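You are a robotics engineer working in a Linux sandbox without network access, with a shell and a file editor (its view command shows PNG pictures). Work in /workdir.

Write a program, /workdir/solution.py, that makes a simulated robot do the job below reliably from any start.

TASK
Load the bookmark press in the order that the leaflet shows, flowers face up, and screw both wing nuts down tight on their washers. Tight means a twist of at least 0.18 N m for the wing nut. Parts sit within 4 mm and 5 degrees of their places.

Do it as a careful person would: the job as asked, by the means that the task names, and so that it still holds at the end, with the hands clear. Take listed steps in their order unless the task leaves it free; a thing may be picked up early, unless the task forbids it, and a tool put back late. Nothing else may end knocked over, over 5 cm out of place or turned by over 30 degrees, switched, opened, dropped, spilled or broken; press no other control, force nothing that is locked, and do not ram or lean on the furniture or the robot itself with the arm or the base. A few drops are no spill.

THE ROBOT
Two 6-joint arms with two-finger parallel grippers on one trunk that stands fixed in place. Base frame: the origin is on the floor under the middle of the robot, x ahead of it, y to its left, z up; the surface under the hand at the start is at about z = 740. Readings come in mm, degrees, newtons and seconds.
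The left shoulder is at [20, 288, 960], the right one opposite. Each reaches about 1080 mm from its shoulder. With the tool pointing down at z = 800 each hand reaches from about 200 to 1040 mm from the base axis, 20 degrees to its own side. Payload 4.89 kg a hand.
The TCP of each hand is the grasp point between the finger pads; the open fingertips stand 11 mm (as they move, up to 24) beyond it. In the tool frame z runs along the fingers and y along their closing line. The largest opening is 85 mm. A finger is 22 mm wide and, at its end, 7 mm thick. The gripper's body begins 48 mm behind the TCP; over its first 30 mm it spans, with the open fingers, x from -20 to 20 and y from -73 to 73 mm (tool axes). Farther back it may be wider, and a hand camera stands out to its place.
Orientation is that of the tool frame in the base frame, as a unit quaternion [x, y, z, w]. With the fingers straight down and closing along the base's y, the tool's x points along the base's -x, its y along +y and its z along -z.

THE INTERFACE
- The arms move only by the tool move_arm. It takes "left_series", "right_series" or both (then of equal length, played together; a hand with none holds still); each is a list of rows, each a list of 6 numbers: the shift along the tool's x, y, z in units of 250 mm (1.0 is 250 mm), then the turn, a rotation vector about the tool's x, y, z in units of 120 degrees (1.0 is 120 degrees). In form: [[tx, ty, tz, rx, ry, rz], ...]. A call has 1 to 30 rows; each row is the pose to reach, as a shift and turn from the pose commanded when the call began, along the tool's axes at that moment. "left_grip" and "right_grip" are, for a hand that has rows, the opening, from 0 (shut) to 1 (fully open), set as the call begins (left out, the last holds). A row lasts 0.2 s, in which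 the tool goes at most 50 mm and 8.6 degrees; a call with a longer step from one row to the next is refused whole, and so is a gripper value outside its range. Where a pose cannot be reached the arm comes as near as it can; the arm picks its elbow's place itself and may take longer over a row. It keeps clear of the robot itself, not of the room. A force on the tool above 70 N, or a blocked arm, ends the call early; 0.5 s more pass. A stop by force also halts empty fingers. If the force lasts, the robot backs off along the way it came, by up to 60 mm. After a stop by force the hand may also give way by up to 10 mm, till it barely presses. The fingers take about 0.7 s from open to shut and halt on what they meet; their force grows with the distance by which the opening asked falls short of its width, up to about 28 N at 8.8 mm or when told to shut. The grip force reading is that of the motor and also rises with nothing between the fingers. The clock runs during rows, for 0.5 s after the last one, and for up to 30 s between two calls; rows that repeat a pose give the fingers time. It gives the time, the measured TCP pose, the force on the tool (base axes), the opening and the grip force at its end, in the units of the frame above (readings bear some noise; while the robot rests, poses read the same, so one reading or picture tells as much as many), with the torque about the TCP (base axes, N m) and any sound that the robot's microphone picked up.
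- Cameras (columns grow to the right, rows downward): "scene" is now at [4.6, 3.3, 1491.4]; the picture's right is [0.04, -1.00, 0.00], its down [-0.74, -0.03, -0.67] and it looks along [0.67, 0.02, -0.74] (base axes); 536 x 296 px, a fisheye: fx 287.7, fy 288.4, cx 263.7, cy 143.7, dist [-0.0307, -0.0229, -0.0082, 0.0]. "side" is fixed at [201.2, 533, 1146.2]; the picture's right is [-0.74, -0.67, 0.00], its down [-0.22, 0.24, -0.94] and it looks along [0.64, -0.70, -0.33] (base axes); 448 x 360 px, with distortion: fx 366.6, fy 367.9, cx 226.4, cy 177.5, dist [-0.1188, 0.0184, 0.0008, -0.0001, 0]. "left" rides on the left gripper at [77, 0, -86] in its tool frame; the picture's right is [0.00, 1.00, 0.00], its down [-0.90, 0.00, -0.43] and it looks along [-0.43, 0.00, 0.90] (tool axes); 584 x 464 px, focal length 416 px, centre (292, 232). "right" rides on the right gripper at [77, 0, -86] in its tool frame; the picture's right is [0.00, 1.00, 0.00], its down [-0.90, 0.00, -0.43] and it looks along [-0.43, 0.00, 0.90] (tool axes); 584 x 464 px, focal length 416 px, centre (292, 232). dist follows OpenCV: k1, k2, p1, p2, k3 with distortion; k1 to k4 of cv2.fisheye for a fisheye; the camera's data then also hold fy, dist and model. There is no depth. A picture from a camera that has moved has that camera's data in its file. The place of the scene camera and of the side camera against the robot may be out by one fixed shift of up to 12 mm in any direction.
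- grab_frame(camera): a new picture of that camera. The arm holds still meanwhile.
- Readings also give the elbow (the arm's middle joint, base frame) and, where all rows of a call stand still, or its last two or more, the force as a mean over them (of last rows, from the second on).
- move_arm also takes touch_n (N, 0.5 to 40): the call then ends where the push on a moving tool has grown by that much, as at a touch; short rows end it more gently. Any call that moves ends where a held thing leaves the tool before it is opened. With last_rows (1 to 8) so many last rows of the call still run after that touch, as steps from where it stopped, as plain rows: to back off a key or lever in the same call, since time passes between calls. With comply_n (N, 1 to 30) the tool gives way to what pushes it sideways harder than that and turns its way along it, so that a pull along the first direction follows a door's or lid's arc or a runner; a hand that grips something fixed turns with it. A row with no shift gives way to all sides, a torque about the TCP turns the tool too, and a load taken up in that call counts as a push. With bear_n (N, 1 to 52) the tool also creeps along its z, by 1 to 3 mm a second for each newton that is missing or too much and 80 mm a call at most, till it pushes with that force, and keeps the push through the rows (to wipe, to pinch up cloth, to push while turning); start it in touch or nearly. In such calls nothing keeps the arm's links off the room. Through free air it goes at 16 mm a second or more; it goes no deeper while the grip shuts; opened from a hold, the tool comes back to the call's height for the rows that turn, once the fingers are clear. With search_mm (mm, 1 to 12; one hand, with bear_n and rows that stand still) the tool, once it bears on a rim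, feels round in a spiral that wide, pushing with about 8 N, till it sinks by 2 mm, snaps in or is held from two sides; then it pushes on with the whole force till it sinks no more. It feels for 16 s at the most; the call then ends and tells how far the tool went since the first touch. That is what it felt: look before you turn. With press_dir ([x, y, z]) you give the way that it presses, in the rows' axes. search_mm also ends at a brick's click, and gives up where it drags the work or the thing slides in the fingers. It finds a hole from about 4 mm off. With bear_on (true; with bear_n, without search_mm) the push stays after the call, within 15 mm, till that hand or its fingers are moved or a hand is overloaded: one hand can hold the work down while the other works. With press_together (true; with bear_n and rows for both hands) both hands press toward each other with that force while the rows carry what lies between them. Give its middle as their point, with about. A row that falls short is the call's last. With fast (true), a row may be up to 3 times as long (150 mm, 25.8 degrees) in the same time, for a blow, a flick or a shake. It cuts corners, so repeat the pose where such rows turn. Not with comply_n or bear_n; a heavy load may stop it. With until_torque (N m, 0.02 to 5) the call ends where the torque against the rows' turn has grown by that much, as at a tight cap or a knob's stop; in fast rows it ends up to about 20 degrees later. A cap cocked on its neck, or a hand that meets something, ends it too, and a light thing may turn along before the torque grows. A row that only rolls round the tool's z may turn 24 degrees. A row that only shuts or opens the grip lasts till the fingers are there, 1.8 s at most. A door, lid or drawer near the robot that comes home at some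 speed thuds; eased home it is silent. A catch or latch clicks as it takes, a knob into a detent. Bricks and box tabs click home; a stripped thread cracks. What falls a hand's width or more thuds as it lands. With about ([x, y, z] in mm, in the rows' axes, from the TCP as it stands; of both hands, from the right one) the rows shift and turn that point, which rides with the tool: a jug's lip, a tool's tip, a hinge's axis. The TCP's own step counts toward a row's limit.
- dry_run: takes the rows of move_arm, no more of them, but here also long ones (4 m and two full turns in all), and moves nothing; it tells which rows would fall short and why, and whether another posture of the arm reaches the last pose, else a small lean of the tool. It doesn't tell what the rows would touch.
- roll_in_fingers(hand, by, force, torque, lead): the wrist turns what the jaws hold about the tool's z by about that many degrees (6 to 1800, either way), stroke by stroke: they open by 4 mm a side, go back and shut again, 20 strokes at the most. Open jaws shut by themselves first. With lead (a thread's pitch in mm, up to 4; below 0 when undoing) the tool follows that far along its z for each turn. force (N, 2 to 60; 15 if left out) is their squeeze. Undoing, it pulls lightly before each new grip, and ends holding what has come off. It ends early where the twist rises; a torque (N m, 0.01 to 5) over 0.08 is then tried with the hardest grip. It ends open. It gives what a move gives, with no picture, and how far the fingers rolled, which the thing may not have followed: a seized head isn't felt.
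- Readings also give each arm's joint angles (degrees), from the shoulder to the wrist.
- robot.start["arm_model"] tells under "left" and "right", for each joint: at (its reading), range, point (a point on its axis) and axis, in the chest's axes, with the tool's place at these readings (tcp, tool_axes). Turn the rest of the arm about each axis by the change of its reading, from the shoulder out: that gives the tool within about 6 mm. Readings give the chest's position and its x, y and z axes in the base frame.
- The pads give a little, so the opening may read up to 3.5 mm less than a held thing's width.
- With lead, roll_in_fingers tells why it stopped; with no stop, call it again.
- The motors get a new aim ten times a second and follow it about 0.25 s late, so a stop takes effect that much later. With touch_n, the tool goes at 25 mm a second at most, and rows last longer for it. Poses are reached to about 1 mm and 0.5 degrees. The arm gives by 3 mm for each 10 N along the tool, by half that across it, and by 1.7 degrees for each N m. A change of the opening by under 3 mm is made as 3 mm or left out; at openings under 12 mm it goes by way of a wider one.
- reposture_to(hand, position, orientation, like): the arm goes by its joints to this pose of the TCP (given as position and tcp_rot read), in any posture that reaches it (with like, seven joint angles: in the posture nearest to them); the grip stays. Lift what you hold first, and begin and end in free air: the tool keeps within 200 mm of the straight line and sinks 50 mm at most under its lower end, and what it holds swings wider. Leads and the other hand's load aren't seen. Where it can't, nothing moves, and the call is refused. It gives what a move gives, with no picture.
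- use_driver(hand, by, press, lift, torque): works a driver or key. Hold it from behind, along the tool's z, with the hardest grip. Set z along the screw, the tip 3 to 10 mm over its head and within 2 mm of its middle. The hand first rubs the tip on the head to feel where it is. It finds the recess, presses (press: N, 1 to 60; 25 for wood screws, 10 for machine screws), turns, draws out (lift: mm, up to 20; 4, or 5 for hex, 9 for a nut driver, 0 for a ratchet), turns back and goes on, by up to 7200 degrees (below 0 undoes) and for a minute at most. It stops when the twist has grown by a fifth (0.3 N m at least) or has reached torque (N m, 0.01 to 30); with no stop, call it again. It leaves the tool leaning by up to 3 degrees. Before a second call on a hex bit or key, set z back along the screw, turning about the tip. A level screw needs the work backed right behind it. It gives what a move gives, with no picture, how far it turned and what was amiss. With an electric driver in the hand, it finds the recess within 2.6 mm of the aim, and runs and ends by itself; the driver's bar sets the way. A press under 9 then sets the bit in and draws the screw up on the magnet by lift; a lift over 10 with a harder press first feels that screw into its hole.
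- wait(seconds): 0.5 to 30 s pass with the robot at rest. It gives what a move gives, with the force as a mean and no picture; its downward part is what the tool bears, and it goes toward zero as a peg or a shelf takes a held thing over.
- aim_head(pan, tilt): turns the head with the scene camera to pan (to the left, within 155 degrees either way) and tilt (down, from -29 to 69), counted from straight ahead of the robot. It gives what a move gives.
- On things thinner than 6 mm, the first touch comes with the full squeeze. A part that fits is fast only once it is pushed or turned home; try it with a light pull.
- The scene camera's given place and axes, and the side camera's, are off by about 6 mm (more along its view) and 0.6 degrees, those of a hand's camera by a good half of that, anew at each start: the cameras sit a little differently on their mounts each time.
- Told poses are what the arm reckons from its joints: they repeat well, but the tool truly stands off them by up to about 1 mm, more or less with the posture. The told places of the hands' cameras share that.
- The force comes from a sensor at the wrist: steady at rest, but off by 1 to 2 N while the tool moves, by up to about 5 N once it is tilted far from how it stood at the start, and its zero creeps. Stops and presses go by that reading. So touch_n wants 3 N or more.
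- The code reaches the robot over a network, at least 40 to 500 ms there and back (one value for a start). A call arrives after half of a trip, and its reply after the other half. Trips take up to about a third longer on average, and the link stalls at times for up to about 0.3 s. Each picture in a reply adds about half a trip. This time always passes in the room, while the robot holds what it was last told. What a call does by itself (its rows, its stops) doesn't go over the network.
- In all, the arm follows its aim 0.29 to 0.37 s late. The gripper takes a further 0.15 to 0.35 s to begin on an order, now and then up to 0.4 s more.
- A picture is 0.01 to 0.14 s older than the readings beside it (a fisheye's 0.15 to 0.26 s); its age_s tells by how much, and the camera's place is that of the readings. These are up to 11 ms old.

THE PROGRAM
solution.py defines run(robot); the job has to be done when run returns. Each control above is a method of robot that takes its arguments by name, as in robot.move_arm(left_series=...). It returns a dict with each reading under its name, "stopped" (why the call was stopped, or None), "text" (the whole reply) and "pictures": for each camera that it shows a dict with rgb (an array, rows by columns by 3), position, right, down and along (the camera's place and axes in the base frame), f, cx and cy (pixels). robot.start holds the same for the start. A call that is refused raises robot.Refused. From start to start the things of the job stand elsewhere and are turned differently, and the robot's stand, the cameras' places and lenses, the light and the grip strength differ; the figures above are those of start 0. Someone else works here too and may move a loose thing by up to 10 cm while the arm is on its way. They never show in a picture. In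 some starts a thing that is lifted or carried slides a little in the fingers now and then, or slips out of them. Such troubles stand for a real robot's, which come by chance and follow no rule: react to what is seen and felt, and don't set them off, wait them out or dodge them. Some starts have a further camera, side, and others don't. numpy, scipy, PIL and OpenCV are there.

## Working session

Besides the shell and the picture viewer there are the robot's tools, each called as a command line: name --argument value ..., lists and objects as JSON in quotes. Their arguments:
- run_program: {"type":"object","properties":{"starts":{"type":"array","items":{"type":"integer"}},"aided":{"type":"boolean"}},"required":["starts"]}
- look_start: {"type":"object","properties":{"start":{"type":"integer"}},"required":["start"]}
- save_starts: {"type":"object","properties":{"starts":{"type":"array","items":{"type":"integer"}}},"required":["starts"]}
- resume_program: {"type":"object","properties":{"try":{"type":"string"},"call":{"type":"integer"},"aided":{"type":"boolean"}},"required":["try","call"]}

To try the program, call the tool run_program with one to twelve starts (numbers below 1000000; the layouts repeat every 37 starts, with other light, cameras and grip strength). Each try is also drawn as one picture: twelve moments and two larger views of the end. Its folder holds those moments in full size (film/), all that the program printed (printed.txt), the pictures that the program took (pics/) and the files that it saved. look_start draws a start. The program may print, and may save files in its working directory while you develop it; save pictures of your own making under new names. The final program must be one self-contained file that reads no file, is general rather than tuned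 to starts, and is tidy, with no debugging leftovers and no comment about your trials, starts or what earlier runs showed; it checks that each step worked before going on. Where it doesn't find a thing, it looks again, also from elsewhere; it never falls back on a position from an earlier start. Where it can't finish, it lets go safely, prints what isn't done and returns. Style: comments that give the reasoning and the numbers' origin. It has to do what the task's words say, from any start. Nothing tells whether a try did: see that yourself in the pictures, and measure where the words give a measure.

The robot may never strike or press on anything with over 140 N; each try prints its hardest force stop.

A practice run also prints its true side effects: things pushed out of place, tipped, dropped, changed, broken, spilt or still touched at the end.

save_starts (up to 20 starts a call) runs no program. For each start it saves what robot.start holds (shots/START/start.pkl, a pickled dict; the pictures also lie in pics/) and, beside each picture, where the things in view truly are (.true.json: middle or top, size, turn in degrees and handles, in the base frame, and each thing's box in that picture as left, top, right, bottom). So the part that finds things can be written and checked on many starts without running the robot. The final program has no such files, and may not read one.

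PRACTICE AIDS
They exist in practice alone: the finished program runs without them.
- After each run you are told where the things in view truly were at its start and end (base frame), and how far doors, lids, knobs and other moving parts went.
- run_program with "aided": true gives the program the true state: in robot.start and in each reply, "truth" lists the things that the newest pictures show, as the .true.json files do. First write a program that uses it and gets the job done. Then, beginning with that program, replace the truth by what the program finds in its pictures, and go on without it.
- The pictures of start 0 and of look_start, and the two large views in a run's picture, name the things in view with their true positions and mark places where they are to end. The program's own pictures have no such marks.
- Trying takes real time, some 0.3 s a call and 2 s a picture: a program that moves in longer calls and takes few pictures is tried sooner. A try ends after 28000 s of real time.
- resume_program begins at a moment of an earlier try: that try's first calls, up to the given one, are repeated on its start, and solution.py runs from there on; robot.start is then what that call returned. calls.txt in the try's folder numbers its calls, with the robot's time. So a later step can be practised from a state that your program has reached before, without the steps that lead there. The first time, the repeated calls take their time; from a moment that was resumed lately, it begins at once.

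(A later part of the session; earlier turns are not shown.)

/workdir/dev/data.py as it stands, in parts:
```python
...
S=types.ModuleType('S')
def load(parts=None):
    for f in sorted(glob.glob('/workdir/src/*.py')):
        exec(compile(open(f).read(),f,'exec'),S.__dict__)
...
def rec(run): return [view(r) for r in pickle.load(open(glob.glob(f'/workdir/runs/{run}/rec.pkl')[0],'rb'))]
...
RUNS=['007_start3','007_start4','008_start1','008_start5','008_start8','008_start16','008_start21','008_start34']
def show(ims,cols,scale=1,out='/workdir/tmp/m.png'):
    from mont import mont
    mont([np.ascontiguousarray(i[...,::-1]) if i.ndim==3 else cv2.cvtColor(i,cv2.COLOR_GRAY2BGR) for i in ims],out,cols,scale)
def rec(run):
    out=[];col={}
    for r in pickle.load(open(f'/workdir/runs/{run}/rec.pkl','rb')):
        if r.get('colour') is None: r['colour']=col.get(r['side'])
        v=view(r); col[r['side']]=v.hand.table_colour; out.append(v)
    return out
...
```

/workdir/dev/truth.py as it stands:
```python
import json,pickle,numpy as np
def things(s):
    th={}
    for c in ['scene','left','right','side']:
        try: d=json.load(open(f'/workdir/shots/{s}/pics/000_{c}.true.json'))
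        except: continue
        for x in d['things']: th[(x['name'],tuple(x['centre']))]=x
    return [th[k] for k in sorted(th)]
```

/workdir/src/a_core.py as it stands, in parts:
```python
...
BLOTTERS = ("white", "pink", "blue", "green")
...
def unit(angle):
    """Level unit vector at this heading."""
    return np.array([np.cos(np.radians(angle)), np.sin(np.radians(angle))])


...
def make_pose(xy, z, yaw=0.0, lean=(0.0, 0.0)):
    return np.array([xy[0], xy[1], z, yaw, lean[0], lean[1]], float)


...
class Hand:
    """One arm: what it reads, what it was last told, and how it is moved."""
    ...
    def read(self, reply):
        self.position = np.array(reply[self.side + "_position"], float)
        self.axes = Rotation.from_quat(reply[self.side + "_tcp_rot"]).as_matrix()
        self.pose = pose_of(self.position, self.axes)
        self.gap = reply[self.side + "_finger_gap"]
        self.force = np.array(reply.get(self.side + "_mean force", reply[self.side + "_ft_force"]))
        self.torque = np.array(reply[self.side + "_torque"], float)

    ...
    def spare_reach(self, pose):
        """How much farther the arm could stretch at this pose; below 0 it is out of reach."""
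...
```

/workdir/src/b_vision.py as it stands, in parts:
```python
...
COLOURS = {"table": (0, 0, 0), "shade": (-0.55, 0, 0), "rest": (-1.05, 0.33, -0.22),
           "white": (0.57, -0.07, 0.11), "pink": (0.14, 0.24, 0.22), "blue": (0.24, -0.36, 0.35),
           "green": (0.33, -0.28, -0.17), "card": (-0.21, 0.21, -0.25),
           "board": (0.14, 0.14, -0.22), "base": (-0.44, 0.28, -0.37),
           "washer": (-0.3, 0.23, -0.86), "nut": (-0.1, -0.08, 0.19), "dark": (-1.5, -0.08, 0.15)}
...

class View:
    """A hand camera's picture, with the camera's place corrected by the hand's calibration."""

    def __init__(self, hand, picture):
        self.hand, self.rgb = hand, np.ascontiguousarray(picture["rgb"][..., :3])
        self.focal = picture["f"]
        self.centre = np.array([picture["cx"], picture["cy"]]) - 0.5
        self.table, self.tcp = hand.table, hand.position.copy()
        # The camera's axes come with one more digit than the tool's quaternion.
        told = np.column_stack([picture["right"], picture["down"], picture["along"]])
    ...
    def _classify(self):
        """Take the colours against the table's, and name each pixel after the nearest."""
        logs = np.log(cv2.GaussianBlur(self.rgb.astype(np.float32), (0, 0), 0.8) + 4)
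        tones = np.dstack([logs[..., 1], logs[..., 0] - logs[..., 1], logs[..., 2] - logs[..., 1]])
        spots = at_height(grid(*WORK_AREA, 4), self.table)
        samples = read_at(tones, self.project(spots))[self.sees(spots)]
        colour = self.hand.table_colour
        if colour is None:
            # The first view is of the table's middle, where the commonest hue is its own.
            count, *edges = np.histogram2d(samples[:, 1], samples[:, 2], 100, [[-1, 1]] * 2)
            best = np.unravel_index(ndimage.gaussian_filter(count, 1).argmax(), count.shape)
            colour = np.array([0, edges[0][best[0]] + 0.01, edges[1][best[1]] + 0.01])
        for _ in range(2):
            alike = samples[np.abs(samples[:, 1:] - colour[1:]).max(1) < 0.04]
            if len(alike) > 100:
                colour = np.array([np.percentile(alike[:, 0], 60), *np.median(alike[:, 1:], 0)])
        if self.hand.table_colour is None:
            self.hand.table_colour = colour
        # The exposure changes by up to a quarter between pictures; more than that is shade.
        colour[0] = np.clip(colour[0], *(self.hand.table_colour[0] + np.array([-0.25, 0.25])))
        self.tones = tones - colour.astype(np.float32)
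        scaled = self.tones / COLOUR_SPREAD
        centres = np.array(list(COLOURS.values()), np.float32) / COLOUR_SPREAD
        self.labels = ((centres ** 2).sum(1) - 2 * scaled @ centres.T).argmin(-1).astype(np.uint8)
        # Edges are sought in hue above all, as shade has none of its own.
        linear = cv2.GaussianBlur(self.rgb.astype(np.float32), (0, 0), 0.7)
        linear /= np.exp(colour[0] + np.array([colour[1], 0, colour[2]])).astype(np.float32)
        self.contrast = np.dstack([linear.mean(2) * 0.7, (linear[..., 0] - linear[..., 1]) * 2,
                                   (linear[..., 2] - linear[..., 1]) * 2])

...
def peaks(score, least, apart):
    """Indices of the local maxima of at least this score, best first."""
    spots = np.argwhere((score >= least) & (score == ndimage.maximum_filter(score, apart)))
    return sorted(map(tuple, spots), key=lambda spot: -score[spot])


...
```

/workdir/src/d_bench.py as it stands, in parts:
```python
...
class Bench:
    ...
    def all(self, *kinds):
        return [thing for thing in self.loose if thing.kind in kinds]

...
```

View /workdir/tmp/m.png

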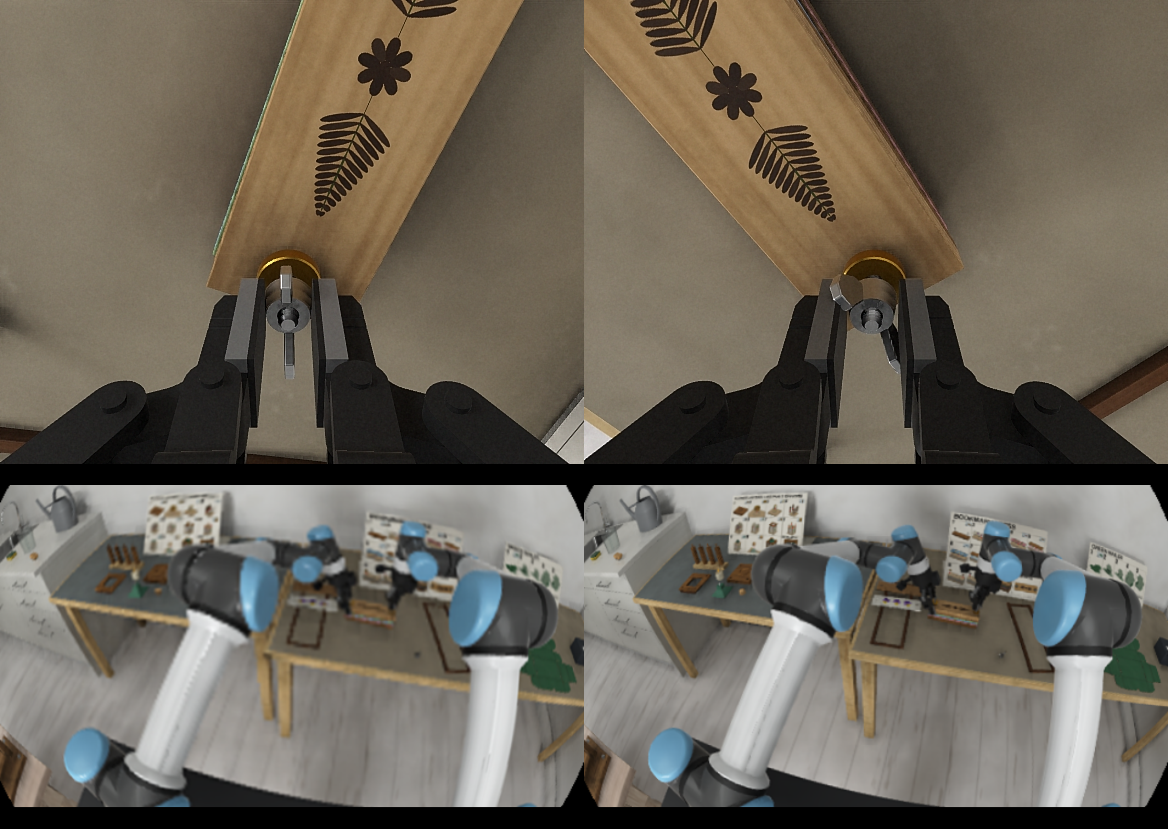

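```bash
cd /workdir/dev && python - <<'P'
from data import *
ims=[]
for r in RUNS[:6]:
    for v in rec(r):
        if v.name=='leaflet': ims.append(v.rgb[::-1,::-1]); print(r,v.hand.side,v.tcp,v.position)
show(ims[:6],3,1)
P
python -c "
import json;d=json.load(open('/workdir/shots/0/pics/000_scene.true.json'));print(d.keys());print([t['name'] for t in d['things']]);print(open('/workdir/shots/0/pics/000_scene.json').read())"
```

```text
007_start3 right [ 719.7 -110.5 1010.3] [ 604.91 -110.55 1023.3 ]
007_start4 right [ 720.3 -109.6 1010.4] [ 605.5  -109.64 1023.3 ]
008_start1 right [ 800.5 -130.7 1000. ] [ 685.77 -130.14  986.53]
008_start5 right [ 799.  -129.3 1000.1] [ 684.29 -129.49  986.43]
008_start8 right [ 800.1 -129.8  999. ] [ 685.27 -129.34  986.33]
008_start16 right [ 798.9 -130.   999.7] [ 684.16 -130.02  986.3 ]
dict_keys(['time_s', 'things'])
['press base', 'white blotter', 'cover card', 'pink blotter', 'cover card', 'blue blotter', 'cover card', 'green blotter', 'cover card', 'top board', 'thick washer', 'thick washer', 'wing nut', 'wing nut', 'batten rest', 'viola seed tin']
{"position": [4.6, 3.3, 1491.4], "right": [0.0358, -0.9994, 0.0], "down": [-0.7437, -0.0266, -0.668], "along": [0.6676, 0.0239, -0.7442], "f": 287.7, "cx": 263.7, "cy": 143.7, "fy": 288.4, "dist": [-0.0307, -0.0229, -0.0082, 0.0], "model": "fisheye", "age_s": 0.235}
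```

View /workdir/tmp/m.png

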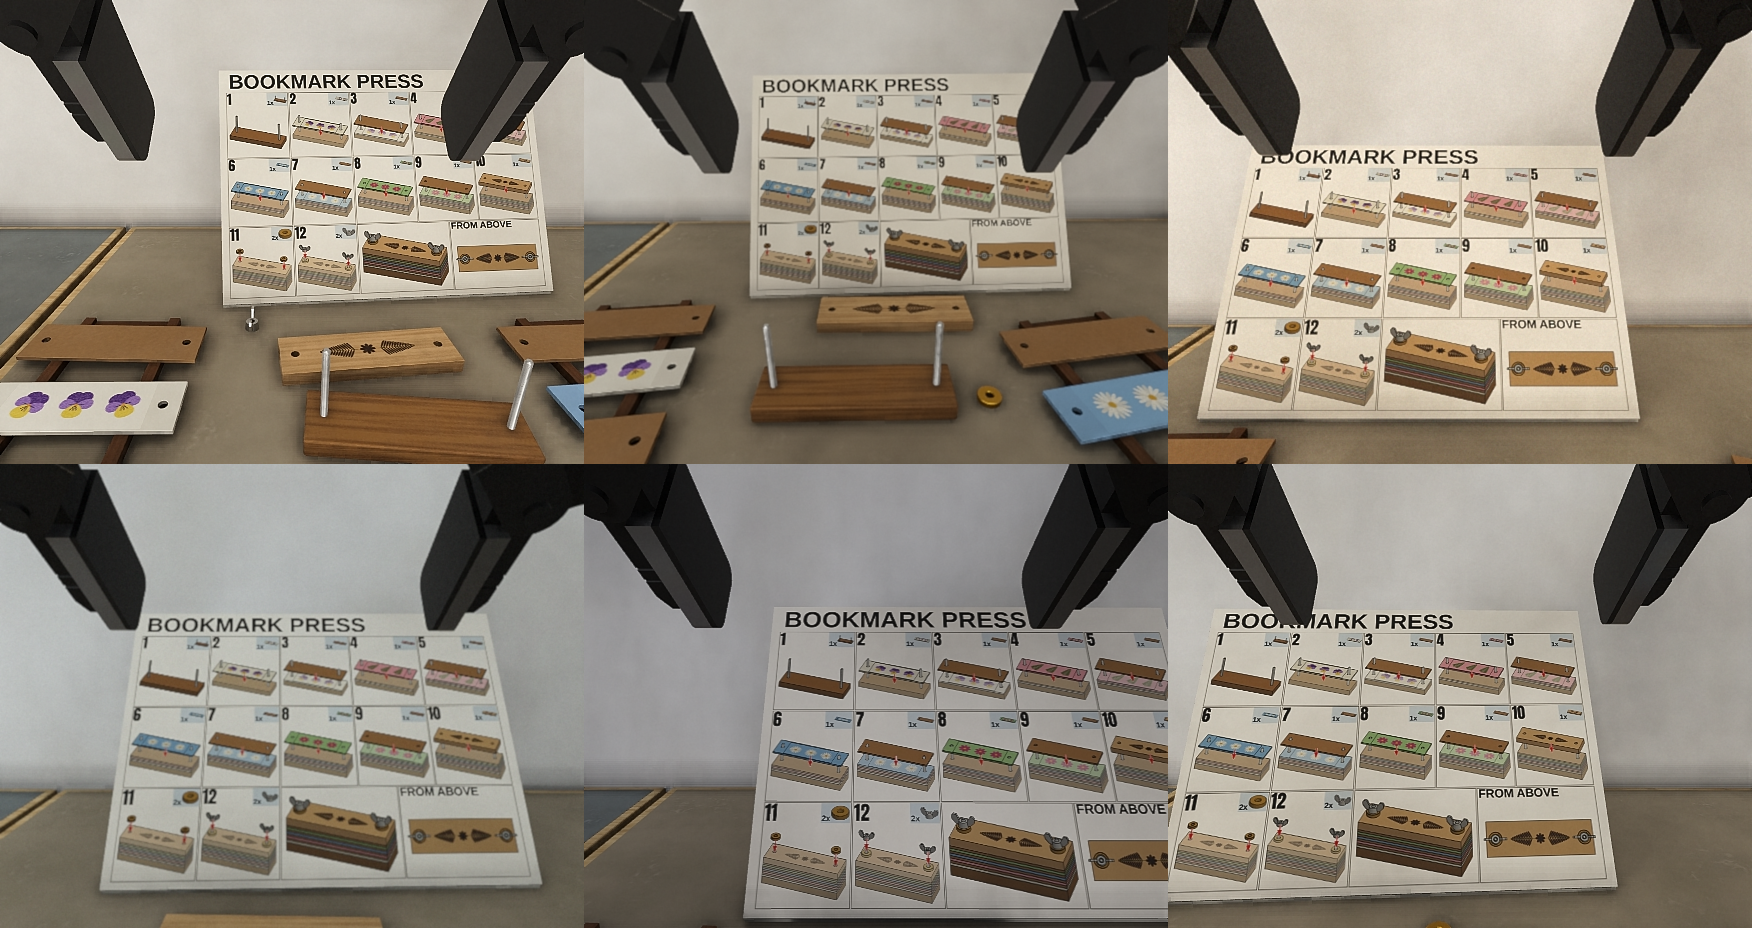

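```bash
cd /workdir/dev
python - <<'P'
from data import *
class R:
    start=pickle.load(open('/workdir/shots/0/start.pkl','rb'))
h=S.Hand(R,'right'); print(h.root)
for z in (765,790,820,850,871,890,920):
    for lean in (0,10,20,28):
        D=800
        while h.spare_reach(S.make_pose(h.root[:2]+D*S.unit(15),z,0,lean*S.unit(15)))>0: D+=1
        print(z,lean,D,end='; ')
    print()
ims=[]
for r in RUNS:
    for v in rec(r):
        if v.name=='leaflet':
            im=v.rgb[::-1,::-1].astype(np.float32); lg=np.log(cv2.GaussianBlur(im,(0,0),0.7)+4)
            t=np.dstack([lg[...,1],lg[...,0]-lg[...,1],lg[...,2]-lg[...,1]])
            ims.append((r,t,im))
r,t,im=ims[2]
paper=np.median(t[t[...,0]>np.percentile(t[...,0],60)],0); print(paper)
for name,(x,y) in dict(base=(115,217),white=(170,199),tan=(175,218),card=(258,201),pink=(312,197),fpink=(385,210),blue=(78,270),green=(245,270),board=(395,267),inset=(110,175),paper=(95,190)).items(): print(name,t[y,x]-paper)
show([cv2.resize(im[160:320,60:460].astype(np.uint8),None,fx=4,fy=4,interpolation=cv2.INTER_CUBIC)],1,1)
P
```

```text
[  59.9 -420.   960. ]
765 0 919; 765 10 960; 765 20 997; 765 28 1022; 
790 0 917; 790 10 959; 790 20 997; 790 28 1023; 
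820 0 914; 820 10 957; 820 20 995; 820 28 1022; 
850 0 910; 850 10 953; 850 20 993; 850 28 1021; 
871 0 906; 871 10 950; 871 20 991; 871 28 1019; 
890 0 902; 890 10 947; 890 20 988; 890 28 1017; 
920 0 895; 920 10 941; 920 20 983; 920 28 1013; 
[ 5.38  0.05 -0.08]
base [-0.85  0.34 -0.46]
white [-0.25  0.09 -0.1 ]
tan [-0.45  0.12 -0.21]
card [-0.68  0.31 -0.51]
pink [-0.52  0.27 -0.08]
fpink [-0.33  0.09 -0.11]
blue [-0.52 -0.18  0.11]
green [-0.58  0.17 -0.22]
board [-0.52  0.21 -0.34]
inset [ 0.05 -0.   -0.02]
paper [ 0.06  0.   -0.02]
```

View /workdir/tmp/m.png

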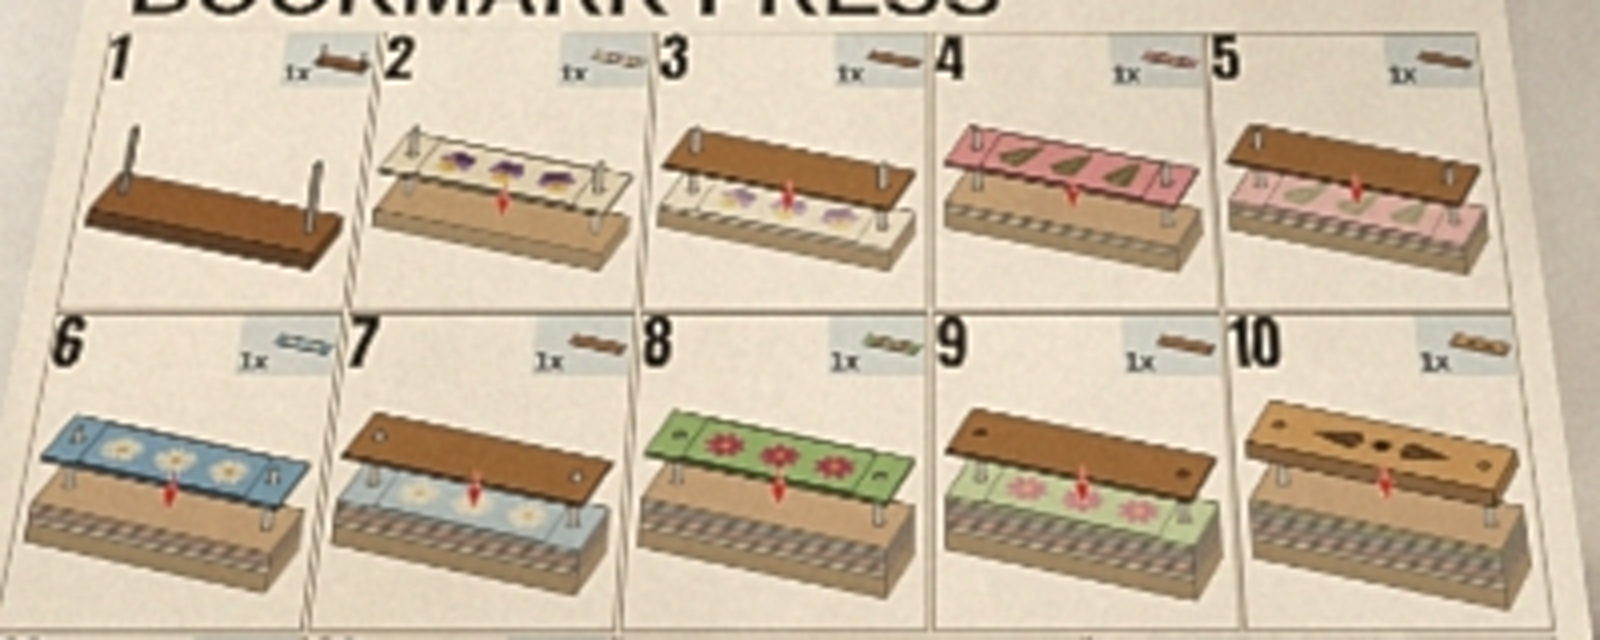

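```bash
cd /workdir && cat > src/c_leaflet.py <<'E'


# The leaflet's inks, taken like COLOURS but against its paper. Each step's drawing has the new
# part in full colour above the earlier ones, which are faded to about half.
INKS = {"card": (-0.75, 0.33, -0.52), "pink": (-0.5, 0.33, 0.05), "blue": (-0.5, -0.33, 0.22),
        "green": (-0.35, -0.2, -0.42)}


def drawn_part(tones):
    """The sheet that a drawing adds: the one whose ink fills a good part of it, else the white."""
    inks = np.array(list(INKS.values()))
    palette = np.vstack([inks, 0.45 * inks, [0, 0, 0], [-0.8, 0, 0]])
    nearest = np.linalg.norm((tones.reshape(-1, 1, 3) - palette) * [0.5, 1, 1], axis=-1).argmin(1)
    shares = np.bincount(nearest, minlength=len(palette))[:len(inks)] / len(nearest)
    return list(INKS)[shares.argmax()] if shares.max() > 0.05 else "white"


def read_leaflet(rgb):
    """The order of the layers, from an upright picture of the leaflet, or None. Its first two rows
    have five drawings each: the base, the eight sheets and the top board."""
    logs = np.log(cv2.GaussianBlur(rgb.astype(np.float32), (0, 0), 0.7) + 4)
    tones = tones_of(logs)
    darkness = cv2.morphologyEx(tones[..., 0], cv2.MORPH_BLACKHAT, np.ones((61, 61)))
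    # Drop the grid's lines and the numbers, and join what lies above one another in a drawing.
    ink = cv2.morphologyEx((darkness > 0.2).astype(np.uint8), cv2.MORPH_OPEN, np.ones((1, 15)))
    ink = cv2.morphologyEx(ink, cv2.MORPH_CLOSE, np.ones((11, 1)))
    ink = cv2.morphologyEx(ink, cv2.MORPH_OPEN, np.ones((9, 9)))
    boxes = [box for box in cv2.connectedComponentsWithStats(ink)[2][1:, :4]
             if 35 < box[2] < 90 and 12 < box[3] < 60]
    rows = {tuple(sorted((tuple(other) for other in boxes
                          if abs(other[1] + other[3] - box[1] - box[3]) < 25))) for box in boxes}
    rows = sorted((row for row in rows if len(row) == 5), key=lambda row: row[0][1])
    if len(rows) < 2:
        return None
    order = []
    for left, top, width, height in (rows[0] + rows[1])[1:9]:
        cell = tones[max(top - 8, 0):top + height, left:left + width]
        paper = np.median(cell[cell[..., 0] >= np.percentile(cell[..., 0], 85)], 0)
        order.append(drawn_part(cell - paper))
    complete = sorted(order) == sorted(BLOTTERS + ("card",) * len(BLOTTERS))
    return ["base", *order, "board"] if complete else None
E
python - <<'P'
import re
s=open('/workdir/src/b_vision.py').read()
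s=s.replace('''        logs = np.log(cv2.GaussianBlur(self.rgb.astype(np.float32), (0, 0), 0.8) + 4)
        tones = np.dstack([logs[..., 1], logs[..., 0] - logs[..., 1], logs[..., 2] - logs[..., 1]])
''','''        tones = tones_of(self.rgb)
''')
s=s.replace('''class View:
''','''def tones_of(rgb):
    logs = np.log(cv2.GaussianBlur(rgb.astype(np.float32), (0, 0), 0.8) + 4)
    return np.dstack([logs[..., 1], logs[..., 0] - logs[..., 1], logs[..., 2] - logs[..., 1]])


class View:
''')
open('/workdir/src/b_vision.py','w').write(s)
s=open('/workdir/src/c_leaflet.py').read()
s=s.replace('''    logs = np.log(cv2.GaussianBlur(rgb.astype(np.float32), (0, 0), 0.7) + 4)
    tones = tones_of(logs)
''','''    tones = tones_of(rgb)
''')
open('/workdir/src/c_leaflet.py','w').write(s)
P
cd dev; cat > t10.py <<'P'
from data import *
src=open('/workdir/src/c_leaflet.py').read().replace('    return list(INKS)[sh','    print(shares,end="")\n    return list(INKS)[sh').replace('    rows = {tuple','    DBG.append((ink,boxes))\n    rows = {tuple')
S.DBG=[]; exec(src,S.__dict__)
ims=[]
runs=sys.argv[1:] or RUNS
for r in runs:
    for v in rec(r):
        if 'leaflet' in v.name:
            im=np.ascontiguousarray(v.rgb[::-1,::-1]); print(r,S.read_leaflet(im)); ink,boxes=S.DBG[-1]
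            im[ink>0]//=2
            for b in boxes: cv2.rectangle(im,tuple(map(int,b[:2])),tuple(map(int,b[:2]+b[2:])),(255,0,0))
            ims.append(im)
show(ims[:12],3,1)
P
python t10.py
```

```text
007_start3 None
007_start4 None
[0.   0.02 0.   0.  ][0.2  0.01 0.   0.  ][0.   0.21 0.   0.  ][0.11 0.01 0.   0.  ][0.   0.01 0.05 0.  ][0.18 0.01 0.   0.  ][0.   0.03 0.   0.12][0.18 0.02 0.   0.  ]008_start1 ['base', 'white', 'card', 'pink', 'card', 'blue', 'card', 'green', 'card', 'board']
[0.   0.01 0.   0.  ][0.16 0.01 0.   0.  ][0.  0.2 0.  0. ][0.15 0.02 0.   0.  ][0.   0.   0.08 0.  ][0.15 0.   0.   0.  ][0.   0.02 0.   0.11][0.13 0.01 0.   0.  ]008_start5 ['base', 'white', 'card', 'pink', 'card', 'blue', 'card', 'green', 'card', 'board']
[0.   0.03 0.   0.  ][0.22 0.01 0.   0.  ][0.   0.21 0.   0.  ][0.14 0.01 0.   0.  ][0.   0.01 0.13 0.  ][0.18 0.01 0.   0.  ][0.   0.03 0.   0.13][0.19 0.02 0.   0.  ]008_start8 ['base', 'white', 'card', 'pink', 'card', 'blue', 'card', 'green', 'card', 'board']
008_start16 None
008_start21 None
[0.   0.01 0.   0.  ][0.17 0.01 0.   0.  ][0.   0.21 0.   0.  ][0.16 0.02 0.   0.  ][0.   0.   0.06 0.  ][0.15 0.01 0.   0.  ][0.   0.02 0.   0.11][0.16 0.01 0.   0.  ]008_start34 ['base', 'white', 'card', 'pink', 'card', 'blue', 'card', 'green', 'card', 'board']
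```

View /workdir/tmp/m.png

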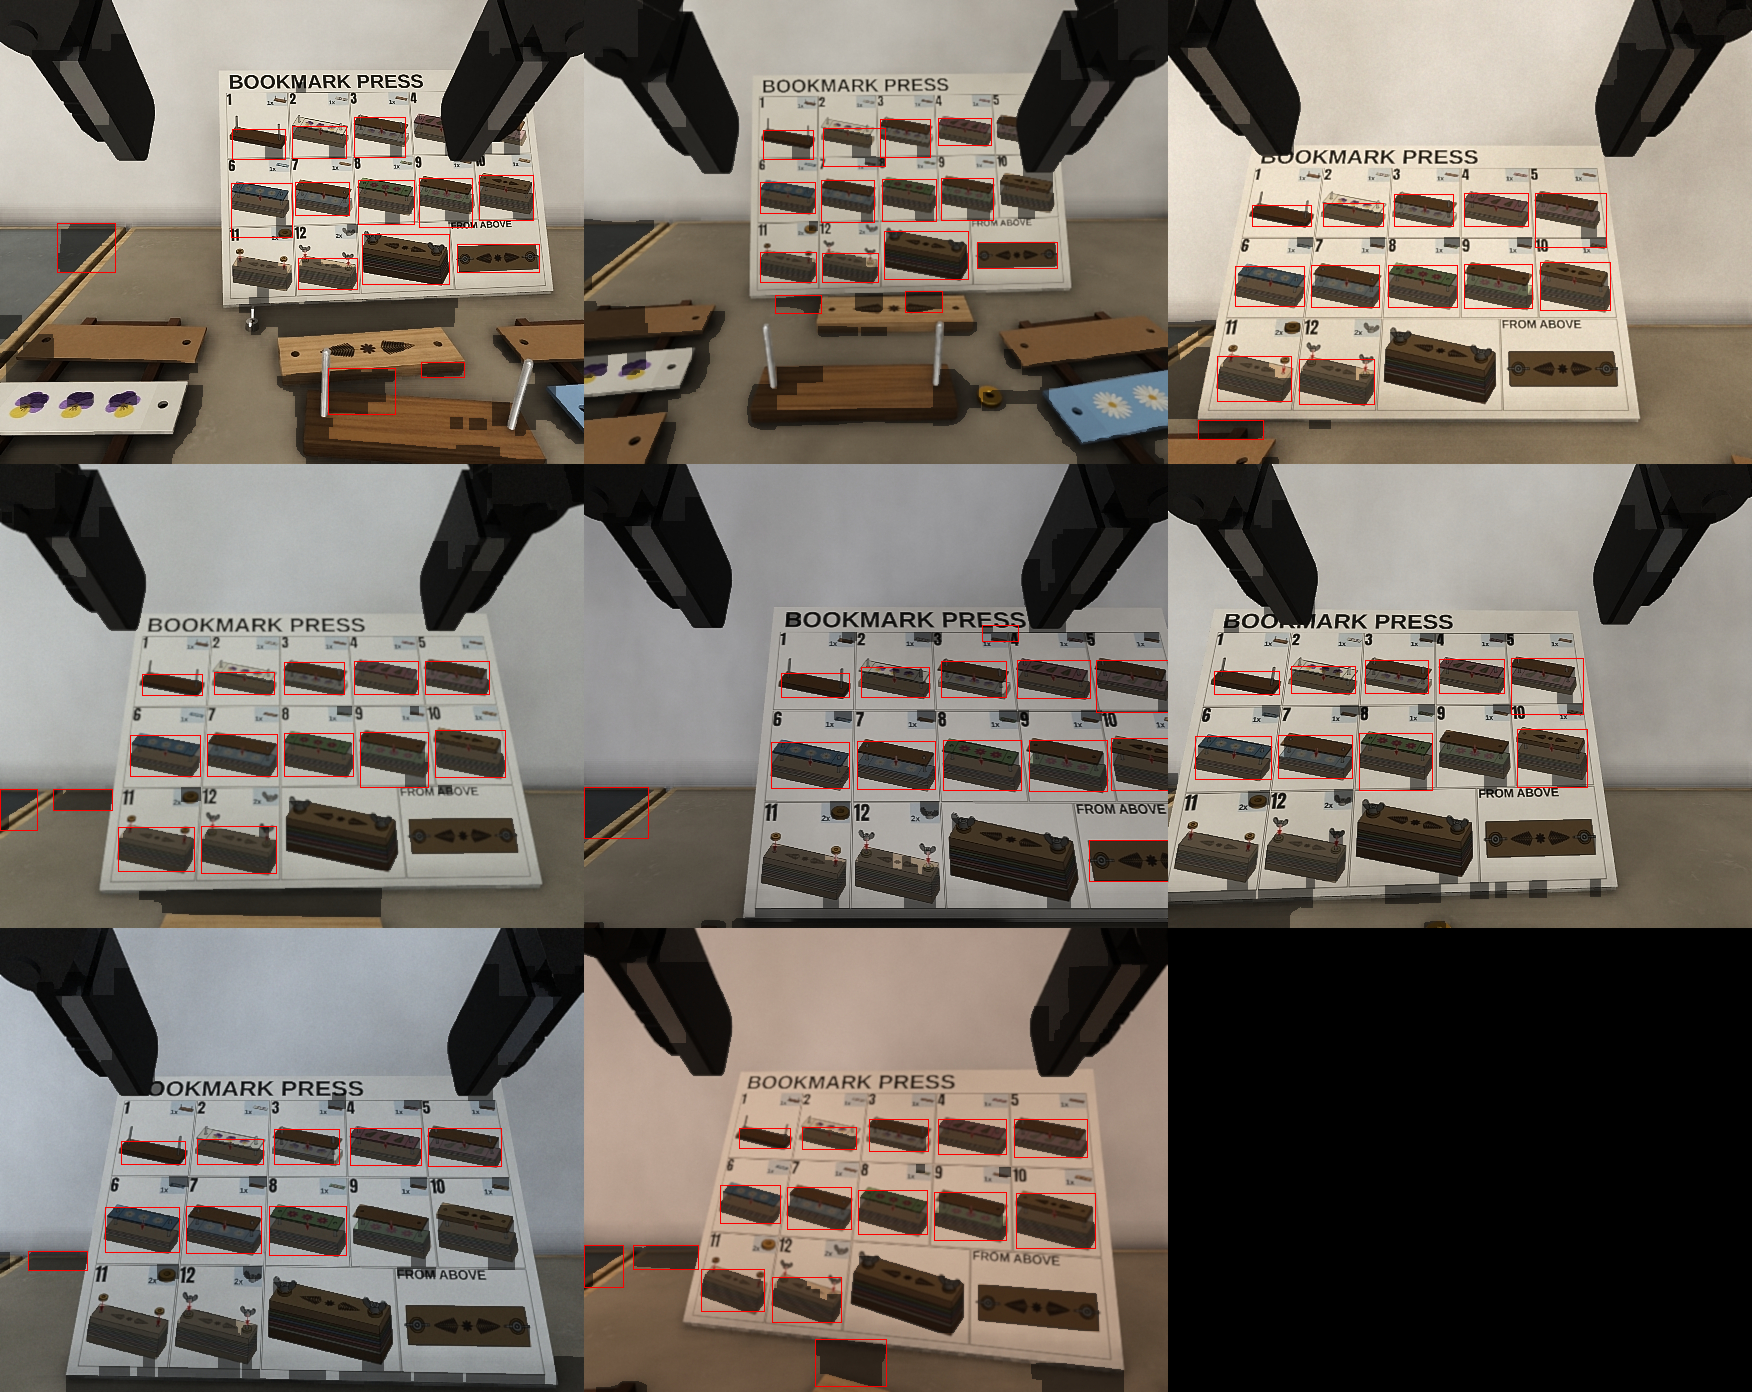

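```bash
cd /workdir && cat > src/c_leaflet.py <<'E'


# The leaflet's inks, taken like COLOURS but against its paper. Each step's drawing shows the new
# part in full colour above the earlier ones, which are faded.
INKS = {"card": (-0.75, 0.33, -0.52), "pink": (-0.5, 0.33, 0.05), "blue": (-0.45, -0.24, 0.15),
        "green": (-0.35, -0.15, -0.38), "faded wood": (-0.35, 0.14, -0.22), "paper": (0, 0, 0),
        "line": (-0.8, 0, 0)}


def drawing_rows(tones):
    """The rows of five evenly spaced drawings, from the top down, as pixels (row, column)."""
    ink = cv2.morphologyEx(tones[..., 0], cv2.MORPH_BLACKHAT, np.ones((61, 61))) > 0.2
    # A drawing is about 60 x 30 pixels; lines and lettering are too thin to fill such a patch.
    ink = cv2.morphologyEx(ink.astype(np.float32), cv2.MORPH_OPEN, np.ones((5, 9)))
    spots = np.array(peaks(cv2.GaussianBlur(ink, (0, 0), 15, sigmaY=8), 0.4, (41, 61))).reshape(-1, 2)
    rows = []
    for first in sorted(spots, key=lambda spot: spot[0]):
        row = [first]
        while len(beside := spots[(np.abs(spots - row[-1] - [0, 70]) < [15, 20]).all(1)]):
            row.append(beside[0])
        if len(row) == 5:
            rows.append(row)
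    return rows


def read_leaflet(rgb):
    """The order of the layers, from an upright picture of the leaflet; None if it isn't legible.
    The first two rows show the base, the eight sheets and the top board."""
    tones = tones_of(rgb)
    rows = drawing_rows(tones)
    if len(rows) != 2:
        return None
    shares = []
    for row, column in (rows[0] + rows[1])[1:9]:
        cell = tones[max(row - 26, 0):row + 10, max(column - 28, 0):column + 28].reshape(-1, 1, 3)
        cell = cell - np.median(cell[cell[..., 0] >= np.percentile(cell[..., 0], 85)], 0)
        nearest = np.linalg.norm((cell - list(INKS.values())) * [0.5, 1, 1], axis=-1).argmin(1)
        shares.append(np.bincount(nearest, minlength=len(INKS)) / len(nearest))
    order = ["white"] * len(shares)    # the one sheet that is drawn without ink
    for kind in ["card"] * 4 + ["pink", "blue", "green"]:
        left = np.array(shares)[:, list(INKS).index(kind)] * np.equal(order, "white")
        if left.max() < 0.05:
            return None
        order[left.argmax()] = kind
    return ["base", *order, "board"]
E
cd dev; cat > t10.py <<'P'
from data import *
src=open('/workdir/src/c_leaflet.py').read().replace('    order = ["white"]','    print((np.array(shares)[:,:4].T*100).astype(int).tolist())\n    order = ["white"]').replace('    rows = []','    DBG.append((ink,spots))\n    rows = []')
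S.DBG=[]; exec(src,S.__dict__)
ims=[]
runs=sys.argv[1:] or RUNS
for r in runs:
    for v in rec(r):
        if 'leaflet' in v.name:
            im=np.ascontiguousarray(v.rgb[::-1,::-1]); print(r,S.read_leaflet(im)); ink,boxes=S.DBG[-1]
            for b in boxes: cv2.rectangle(im,(int(b[1])-28,int(b[0])-26),(int(b[1])+28,int(b[0])+10),(255,0,0))
            ims.append(im)
show(ims[:12],4,0.7)
P
python t10.py
```

```text
007_start3 None
[[0, 13, 0, 0, 0, 15, 0, 17], [0, 1, 22, 0, 0, 0, 1, 1], [0, 0, 0, 0, 18, 4, 0, 0], [0, 0, 0, 0, 0, 0, 16, 0]]
007_start4 None
[[0, 22, 0, 23, 0, 28, 0, 29], [2, 1, 27, 6, 1, 1, 4, 4], [0, 0, 0, 0, 25, 0, 0, 0], [0, 0, 0, 0, 0, 0, 24, 0]]
008_start1 ['base', 'white', 'card', 'pink', 'card', 'blue', 'card', 'green', 'card', 'board']
[[0, 18, 0, 19, 0, 24, 0, 27], [0, 1, 27, 10, 0, 1, 3, 3], [0, 0, 0, 0, 26, 3, 0, 0], [0, 0, 0, 0, 0, 0, 23, 0]]
008_start5 ['base', 'white', 'card', 'pink', 'card', 'blue', 'card', 'green', 'card', 'board']
008_start8 None
008_start16 None
008_start21 None
[[0, 19, 0, 23, 0, 22, 0, 29], [0, 1, 30, 12, 0, 0, 3, 4], [0, 0, 0, 0, 22, 2, 0, 0], [0, 0, 0, 0, 0, 0, 24, 0]]
008_start34 ['base', 'white', 'card', 'pink', 'card', 'blue', 'card', 'green', 'card', 'board']
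```

View /workdir/tmp/m.png

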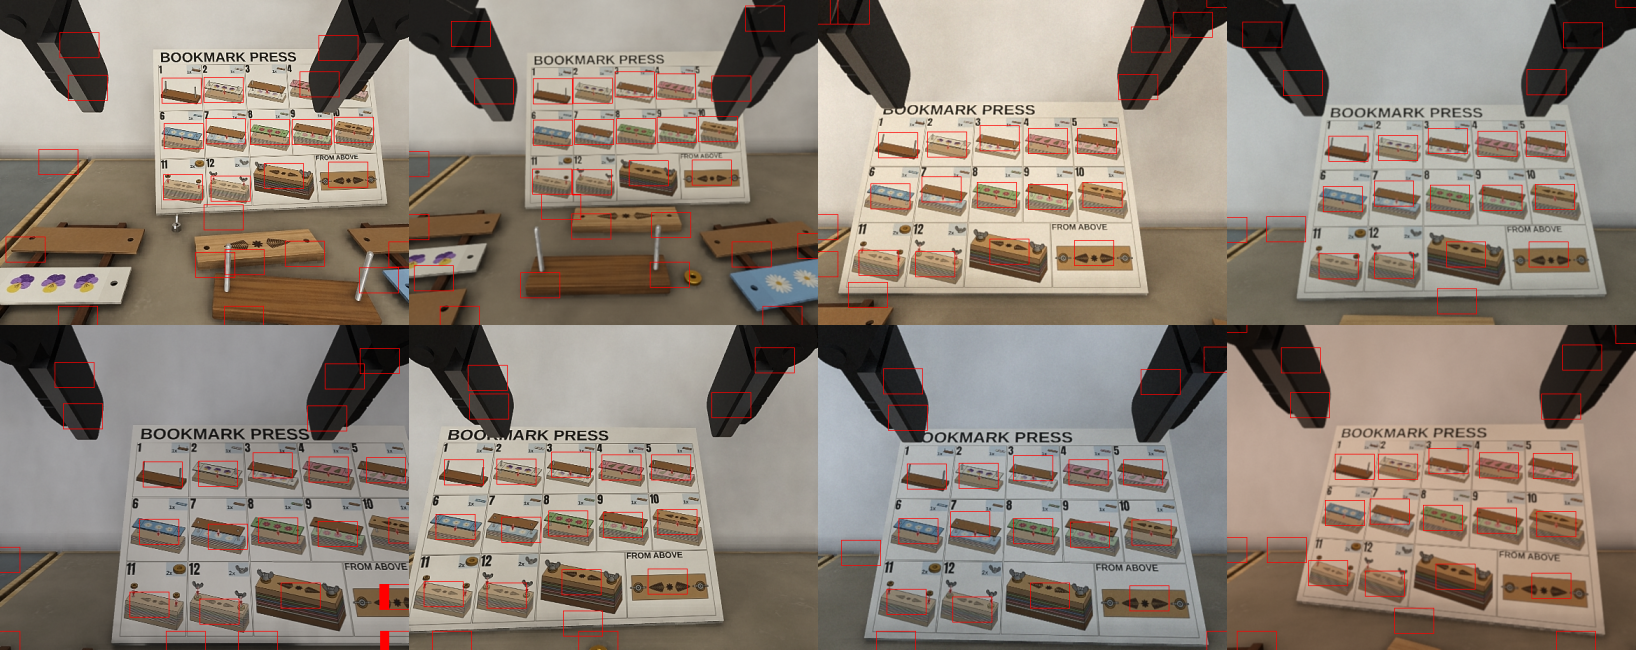

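```bash
cd /workdir && python - <<'P'
s=open('src/c_leaflet.py').read()
s=s.replace('''    # A drawing is about 60 x 30 pixels; lines and lettering are too thin to fill such a patch.
    ink = cv2.morphologyEx(ink.astype(np.float32), cv2.MORPH_OPEN, np.ones((5, 9)))
    spots = np.array(peaks(cv2.GaussianBlur(ink, (0, 0), 15, sigmaY=8), 0.4, (41, 61))).reshape(-1, 2)
''','''    # Drop lines and lettering, and fill in the pale layers. A drawing is some 60 x 30 pixels.
    ink = cv2.morphologyEx(ink.astype(np.float32), cv2.MORPH_OPEN, np.ones((5, 9)))
    ink = cv2.morphologyEx(ink, cv2.MORPH_CLOSE, np.ones((13, 1)))
    spots = np.reshape(peaks(cv2.GaussianBlur(ink, (0, 0), 17, sigmaY=10), 0.35, (41, 61)), (-1, 2))
''').replace("< [15, 20])","< [18, 24])")
open('src/c_leaflet.py','w').write(s)
P
cd dev; python t10.py
```

```text
007_start3 None
[[0, 13, 0, 0, 0, 15, 0, 17], [0, 1, 22, 0, 0, 0, 1, 1], [0, 0, 0, 0, 18, 4, 0, 0], [0, 0, 0, 0, 0, 0, 16, 0]]
007_start4 None
[[0, 22, 0, 22, 0, 28, 0, 29], [2, 1, 27, 5, 1, 1, 4, 4], [0, 0, 0, 0, 25, 0, 0, 0], [0, 0, 0, 0, 0, 0, 24, 0]]
008_start1 ['base', 'white', 'card', 'pink', 'card', 'blue', 'card', 'green', 'card', 'board']
[[0, 18, 0, 19, 0, 24, 0, 27], [0, 1, 27, 10, 0, 1, 3, 3], [0, 0, 0, 0, 27, 8, 0, 0], [0, 0, 0, 0, 0, 0, 23, 0]]
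008_start5 ['base', 'white', 'card', 'pink', 'card', 'blue', 'card', 'green', 'card', 'board']
008_start8 None
[[0, 25, 0, 24, 0, 32, 0, 32], [3, 1, 28, 7, 1, 1, 6, 5], [0, 0, 0, 0, 28, 5, 0, 0], [0, 0, 0, 0, 0, 0, 26, 0]]
008_start16 ['base', 'white', 'card', 'pink', 'card', 'blue', 'card', 'green', 'card', 'board']
[[0, 24, 0, 25, 0, 30, 0, 32], [1, 1, 30, 8, 1, 1, 6, 6], [0, 0, 0, 0, 31, 12, 0, 0], [0, 0, 0, 0, 0, 0, 26, 0]]
008_start21 ['base', 'white', 'card', 'pink', 'card', 'blue', 'card', 'green', 'card', 'board']
[[0, 19, 0, 23, 0, 23, 0, 29], [0, 1, 30, 12, 0, 0, 3, 4], [0, 0, 0, 0, 23, 5, 0, 0], [0, 0, 0, 0, 0, 0, 24, 0]]
008_start34 ['base', 'white', 'card', 'pink', 'card', 'blue', 'card', 'green', 'card', 'board']
```

```bash
cd /workdir/dev; python - <<'P'
from truth import *
import numpy as np
for s in (1,11,17,34,10,4):
    T=things(s)
    for side in (1,-1):
        print(s,[(t['name'][:4],t['centre'][:2],t['yaw'],*([t['size']] if 'rest' in t['name'] else [])) for t in T if any(k in t['name'] for k in('blotter','card','rest')) and (t['centre'][1]+130)*side>0])
P
cat ../runs/012_start6/printed.txt | cut -c1-200
```

```text
1 [('cove', [813.0, 105.0], -88.0), ('cove', [983.0, 109.0], -90.0), ('gree', [728.0, 103.0], -90.0), ('whit', [898.0, 107.0], -88.0)]
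1 [('batt', [819.0, -388.0], -109.0, [108.0, 340.0, 9.0]), ('blue', [855.0, -400.0], -108.0), ('cove', [775.0, -372.0], -108.0), ('cove', [935.0, -428.0], -110.0), ('pink', [694.0, -345.0], -110.0)]
11 [('batt', [813.0, 108.0], -88.0, [108.0, 340.0, 9.0]), ('cove', [766.0, 106.0], -87.0), ('cove', [936.0, 112.0], -89.0), ('gree', [681.0, 104.0], -89.0), ('whit', [851.0, 109.0], -87.0)]
11 [('batt', [798.0, -390.0], -102.0, [108.0, 340.0, 9.0]), ('blue', [835.0, -397.0], -101.0), ('cove', [751.0, -380.0], -101.0), ('cove', [918.0, -415.0], -103.0), ('pink', [668.0, -362.0], -103.0)]
17 [('cove', [794.0, 155.0], -96.0), ('cove', [962.0, 135.0], -98.0), ('gree', [709.0, 165.0], -98.0), ('whit', [878.0, 145.0], -96.0)]
17 [('batt', [852.0, -358.0], -75.0, [108.0, 340.0, 9.0]), ('blue', [888.0, -348.0], -74.0), ('cove', [806.0, -370.0], -74.0), ('cove', [970.0, -326.0], -76.0), ('pink', [724.0, -392.0], -76.0)]
34 [('batt', [820.0, 115.0], -88.0, [108.0, 340.0, 9.0]), ('cove', [773.0, 113.0], -87.0), ('cove', [943.0, 119.0], -89.0), ('gree', [688.0, 110.0], -89.0), ('whit', [858.0, 116.0], -87.0)]
34 [('blue', [847.0, -405.0], -111.0), ('cove', [768.0, -374.0], -111.0), ('cove', [926.0, -437.0], -113.0), ('pink', [689.0, -342.0], -113.0)]
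10 [('cove', [764.0, 103.0], -88.0), ('cove', [933.0, 107.0], -90.0), ('gree', [679.0, 101.0], -90.0), ('whit', [848.0, 105.0], -88.0)]
10 [('batt', [870.0, -389.0], -78.0, [108.0, 340.0, 9.0]), ('blue', [906.0, -381.0], -77.0), ('cove', [823.0, -398.0], -77.0), ('cove', [990.0, -364.0], -79.0), ('pink', [740.0, -415.0], -79.0)]
4 [('batt', [876.0, 158.0], -83.0, [108.0, 340.0, 9.0]), ('cove', [829.0, 153.0], -82.0), ('cove', [998.0, 172.0], -84.0), ('gree', [744.0, 143.0], -84.0), ('whit', [913.0, 163.0], -82.0)]
4 [('blue', [880.0, -347.0], -79.0), ('cove', [796.0, -363.0], -79.0), ('cove', [964.0, -332.0], -81.0), ('pink', [713.0, -378.0], -81.0)]
press board [828.15 -90.48 781.14   0.     0.   -91.95] 1.7383362757179839
CHECKPOINT washers 491.4
pick nut [752.66 -73.9  740.6    0.     0.   -21.94] miss [-0.56  0.1  -0.15  0.38  0.    0.  ] gap 15.6 [ 0.3  -0.88 -0.45]
hold nut [ 1.98 -0.12 -2.3 ] [ 0.    0.   -0.87] [1.   0.58 1.  ] [1.   0.79 0.75]
stud [-1.39 -0.41] [0.97 0.8 ] 35.247147 14.441401
miss [ 0.12  0.71  0.4   0.    0.08 -0.24]
CHECKPOINT nut 530.0
touch False -7.002650222848047 [-0.88 -0.76  0.24] [ 0.11 -0.05  0.02]
0 None [ 823.7  -164.6   839.3    35.17    0.07   -0.22] -7.5004602864719345 [-1.38 -1.24  5.78] [0.1  0.06 0.03] 15.6
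1 None [ 823.9  -164.3   838.9   -20.04   -0.02   -0.11] -7.899747755582098 [-0.85 -1.39  5.49] [0.13 0.1  0.03] 15.6
2 None [ 824.2  -164.1   838.7   -74.89    0.      0.  ] -8.099999999999909 [-1.08 -1.72  6.74] [0.16 0.04 0.04] 15.6
3 None [ 824.4  -164.3   838.6  -129.84    0.      0.  ] -8.199999999999932 [-0.62 -1.11  6.64] [0.09 0.15 0.03] 15.6
pull False -7.998933489031629 [ 0.85 -0.45 -2.11] 15.6
```

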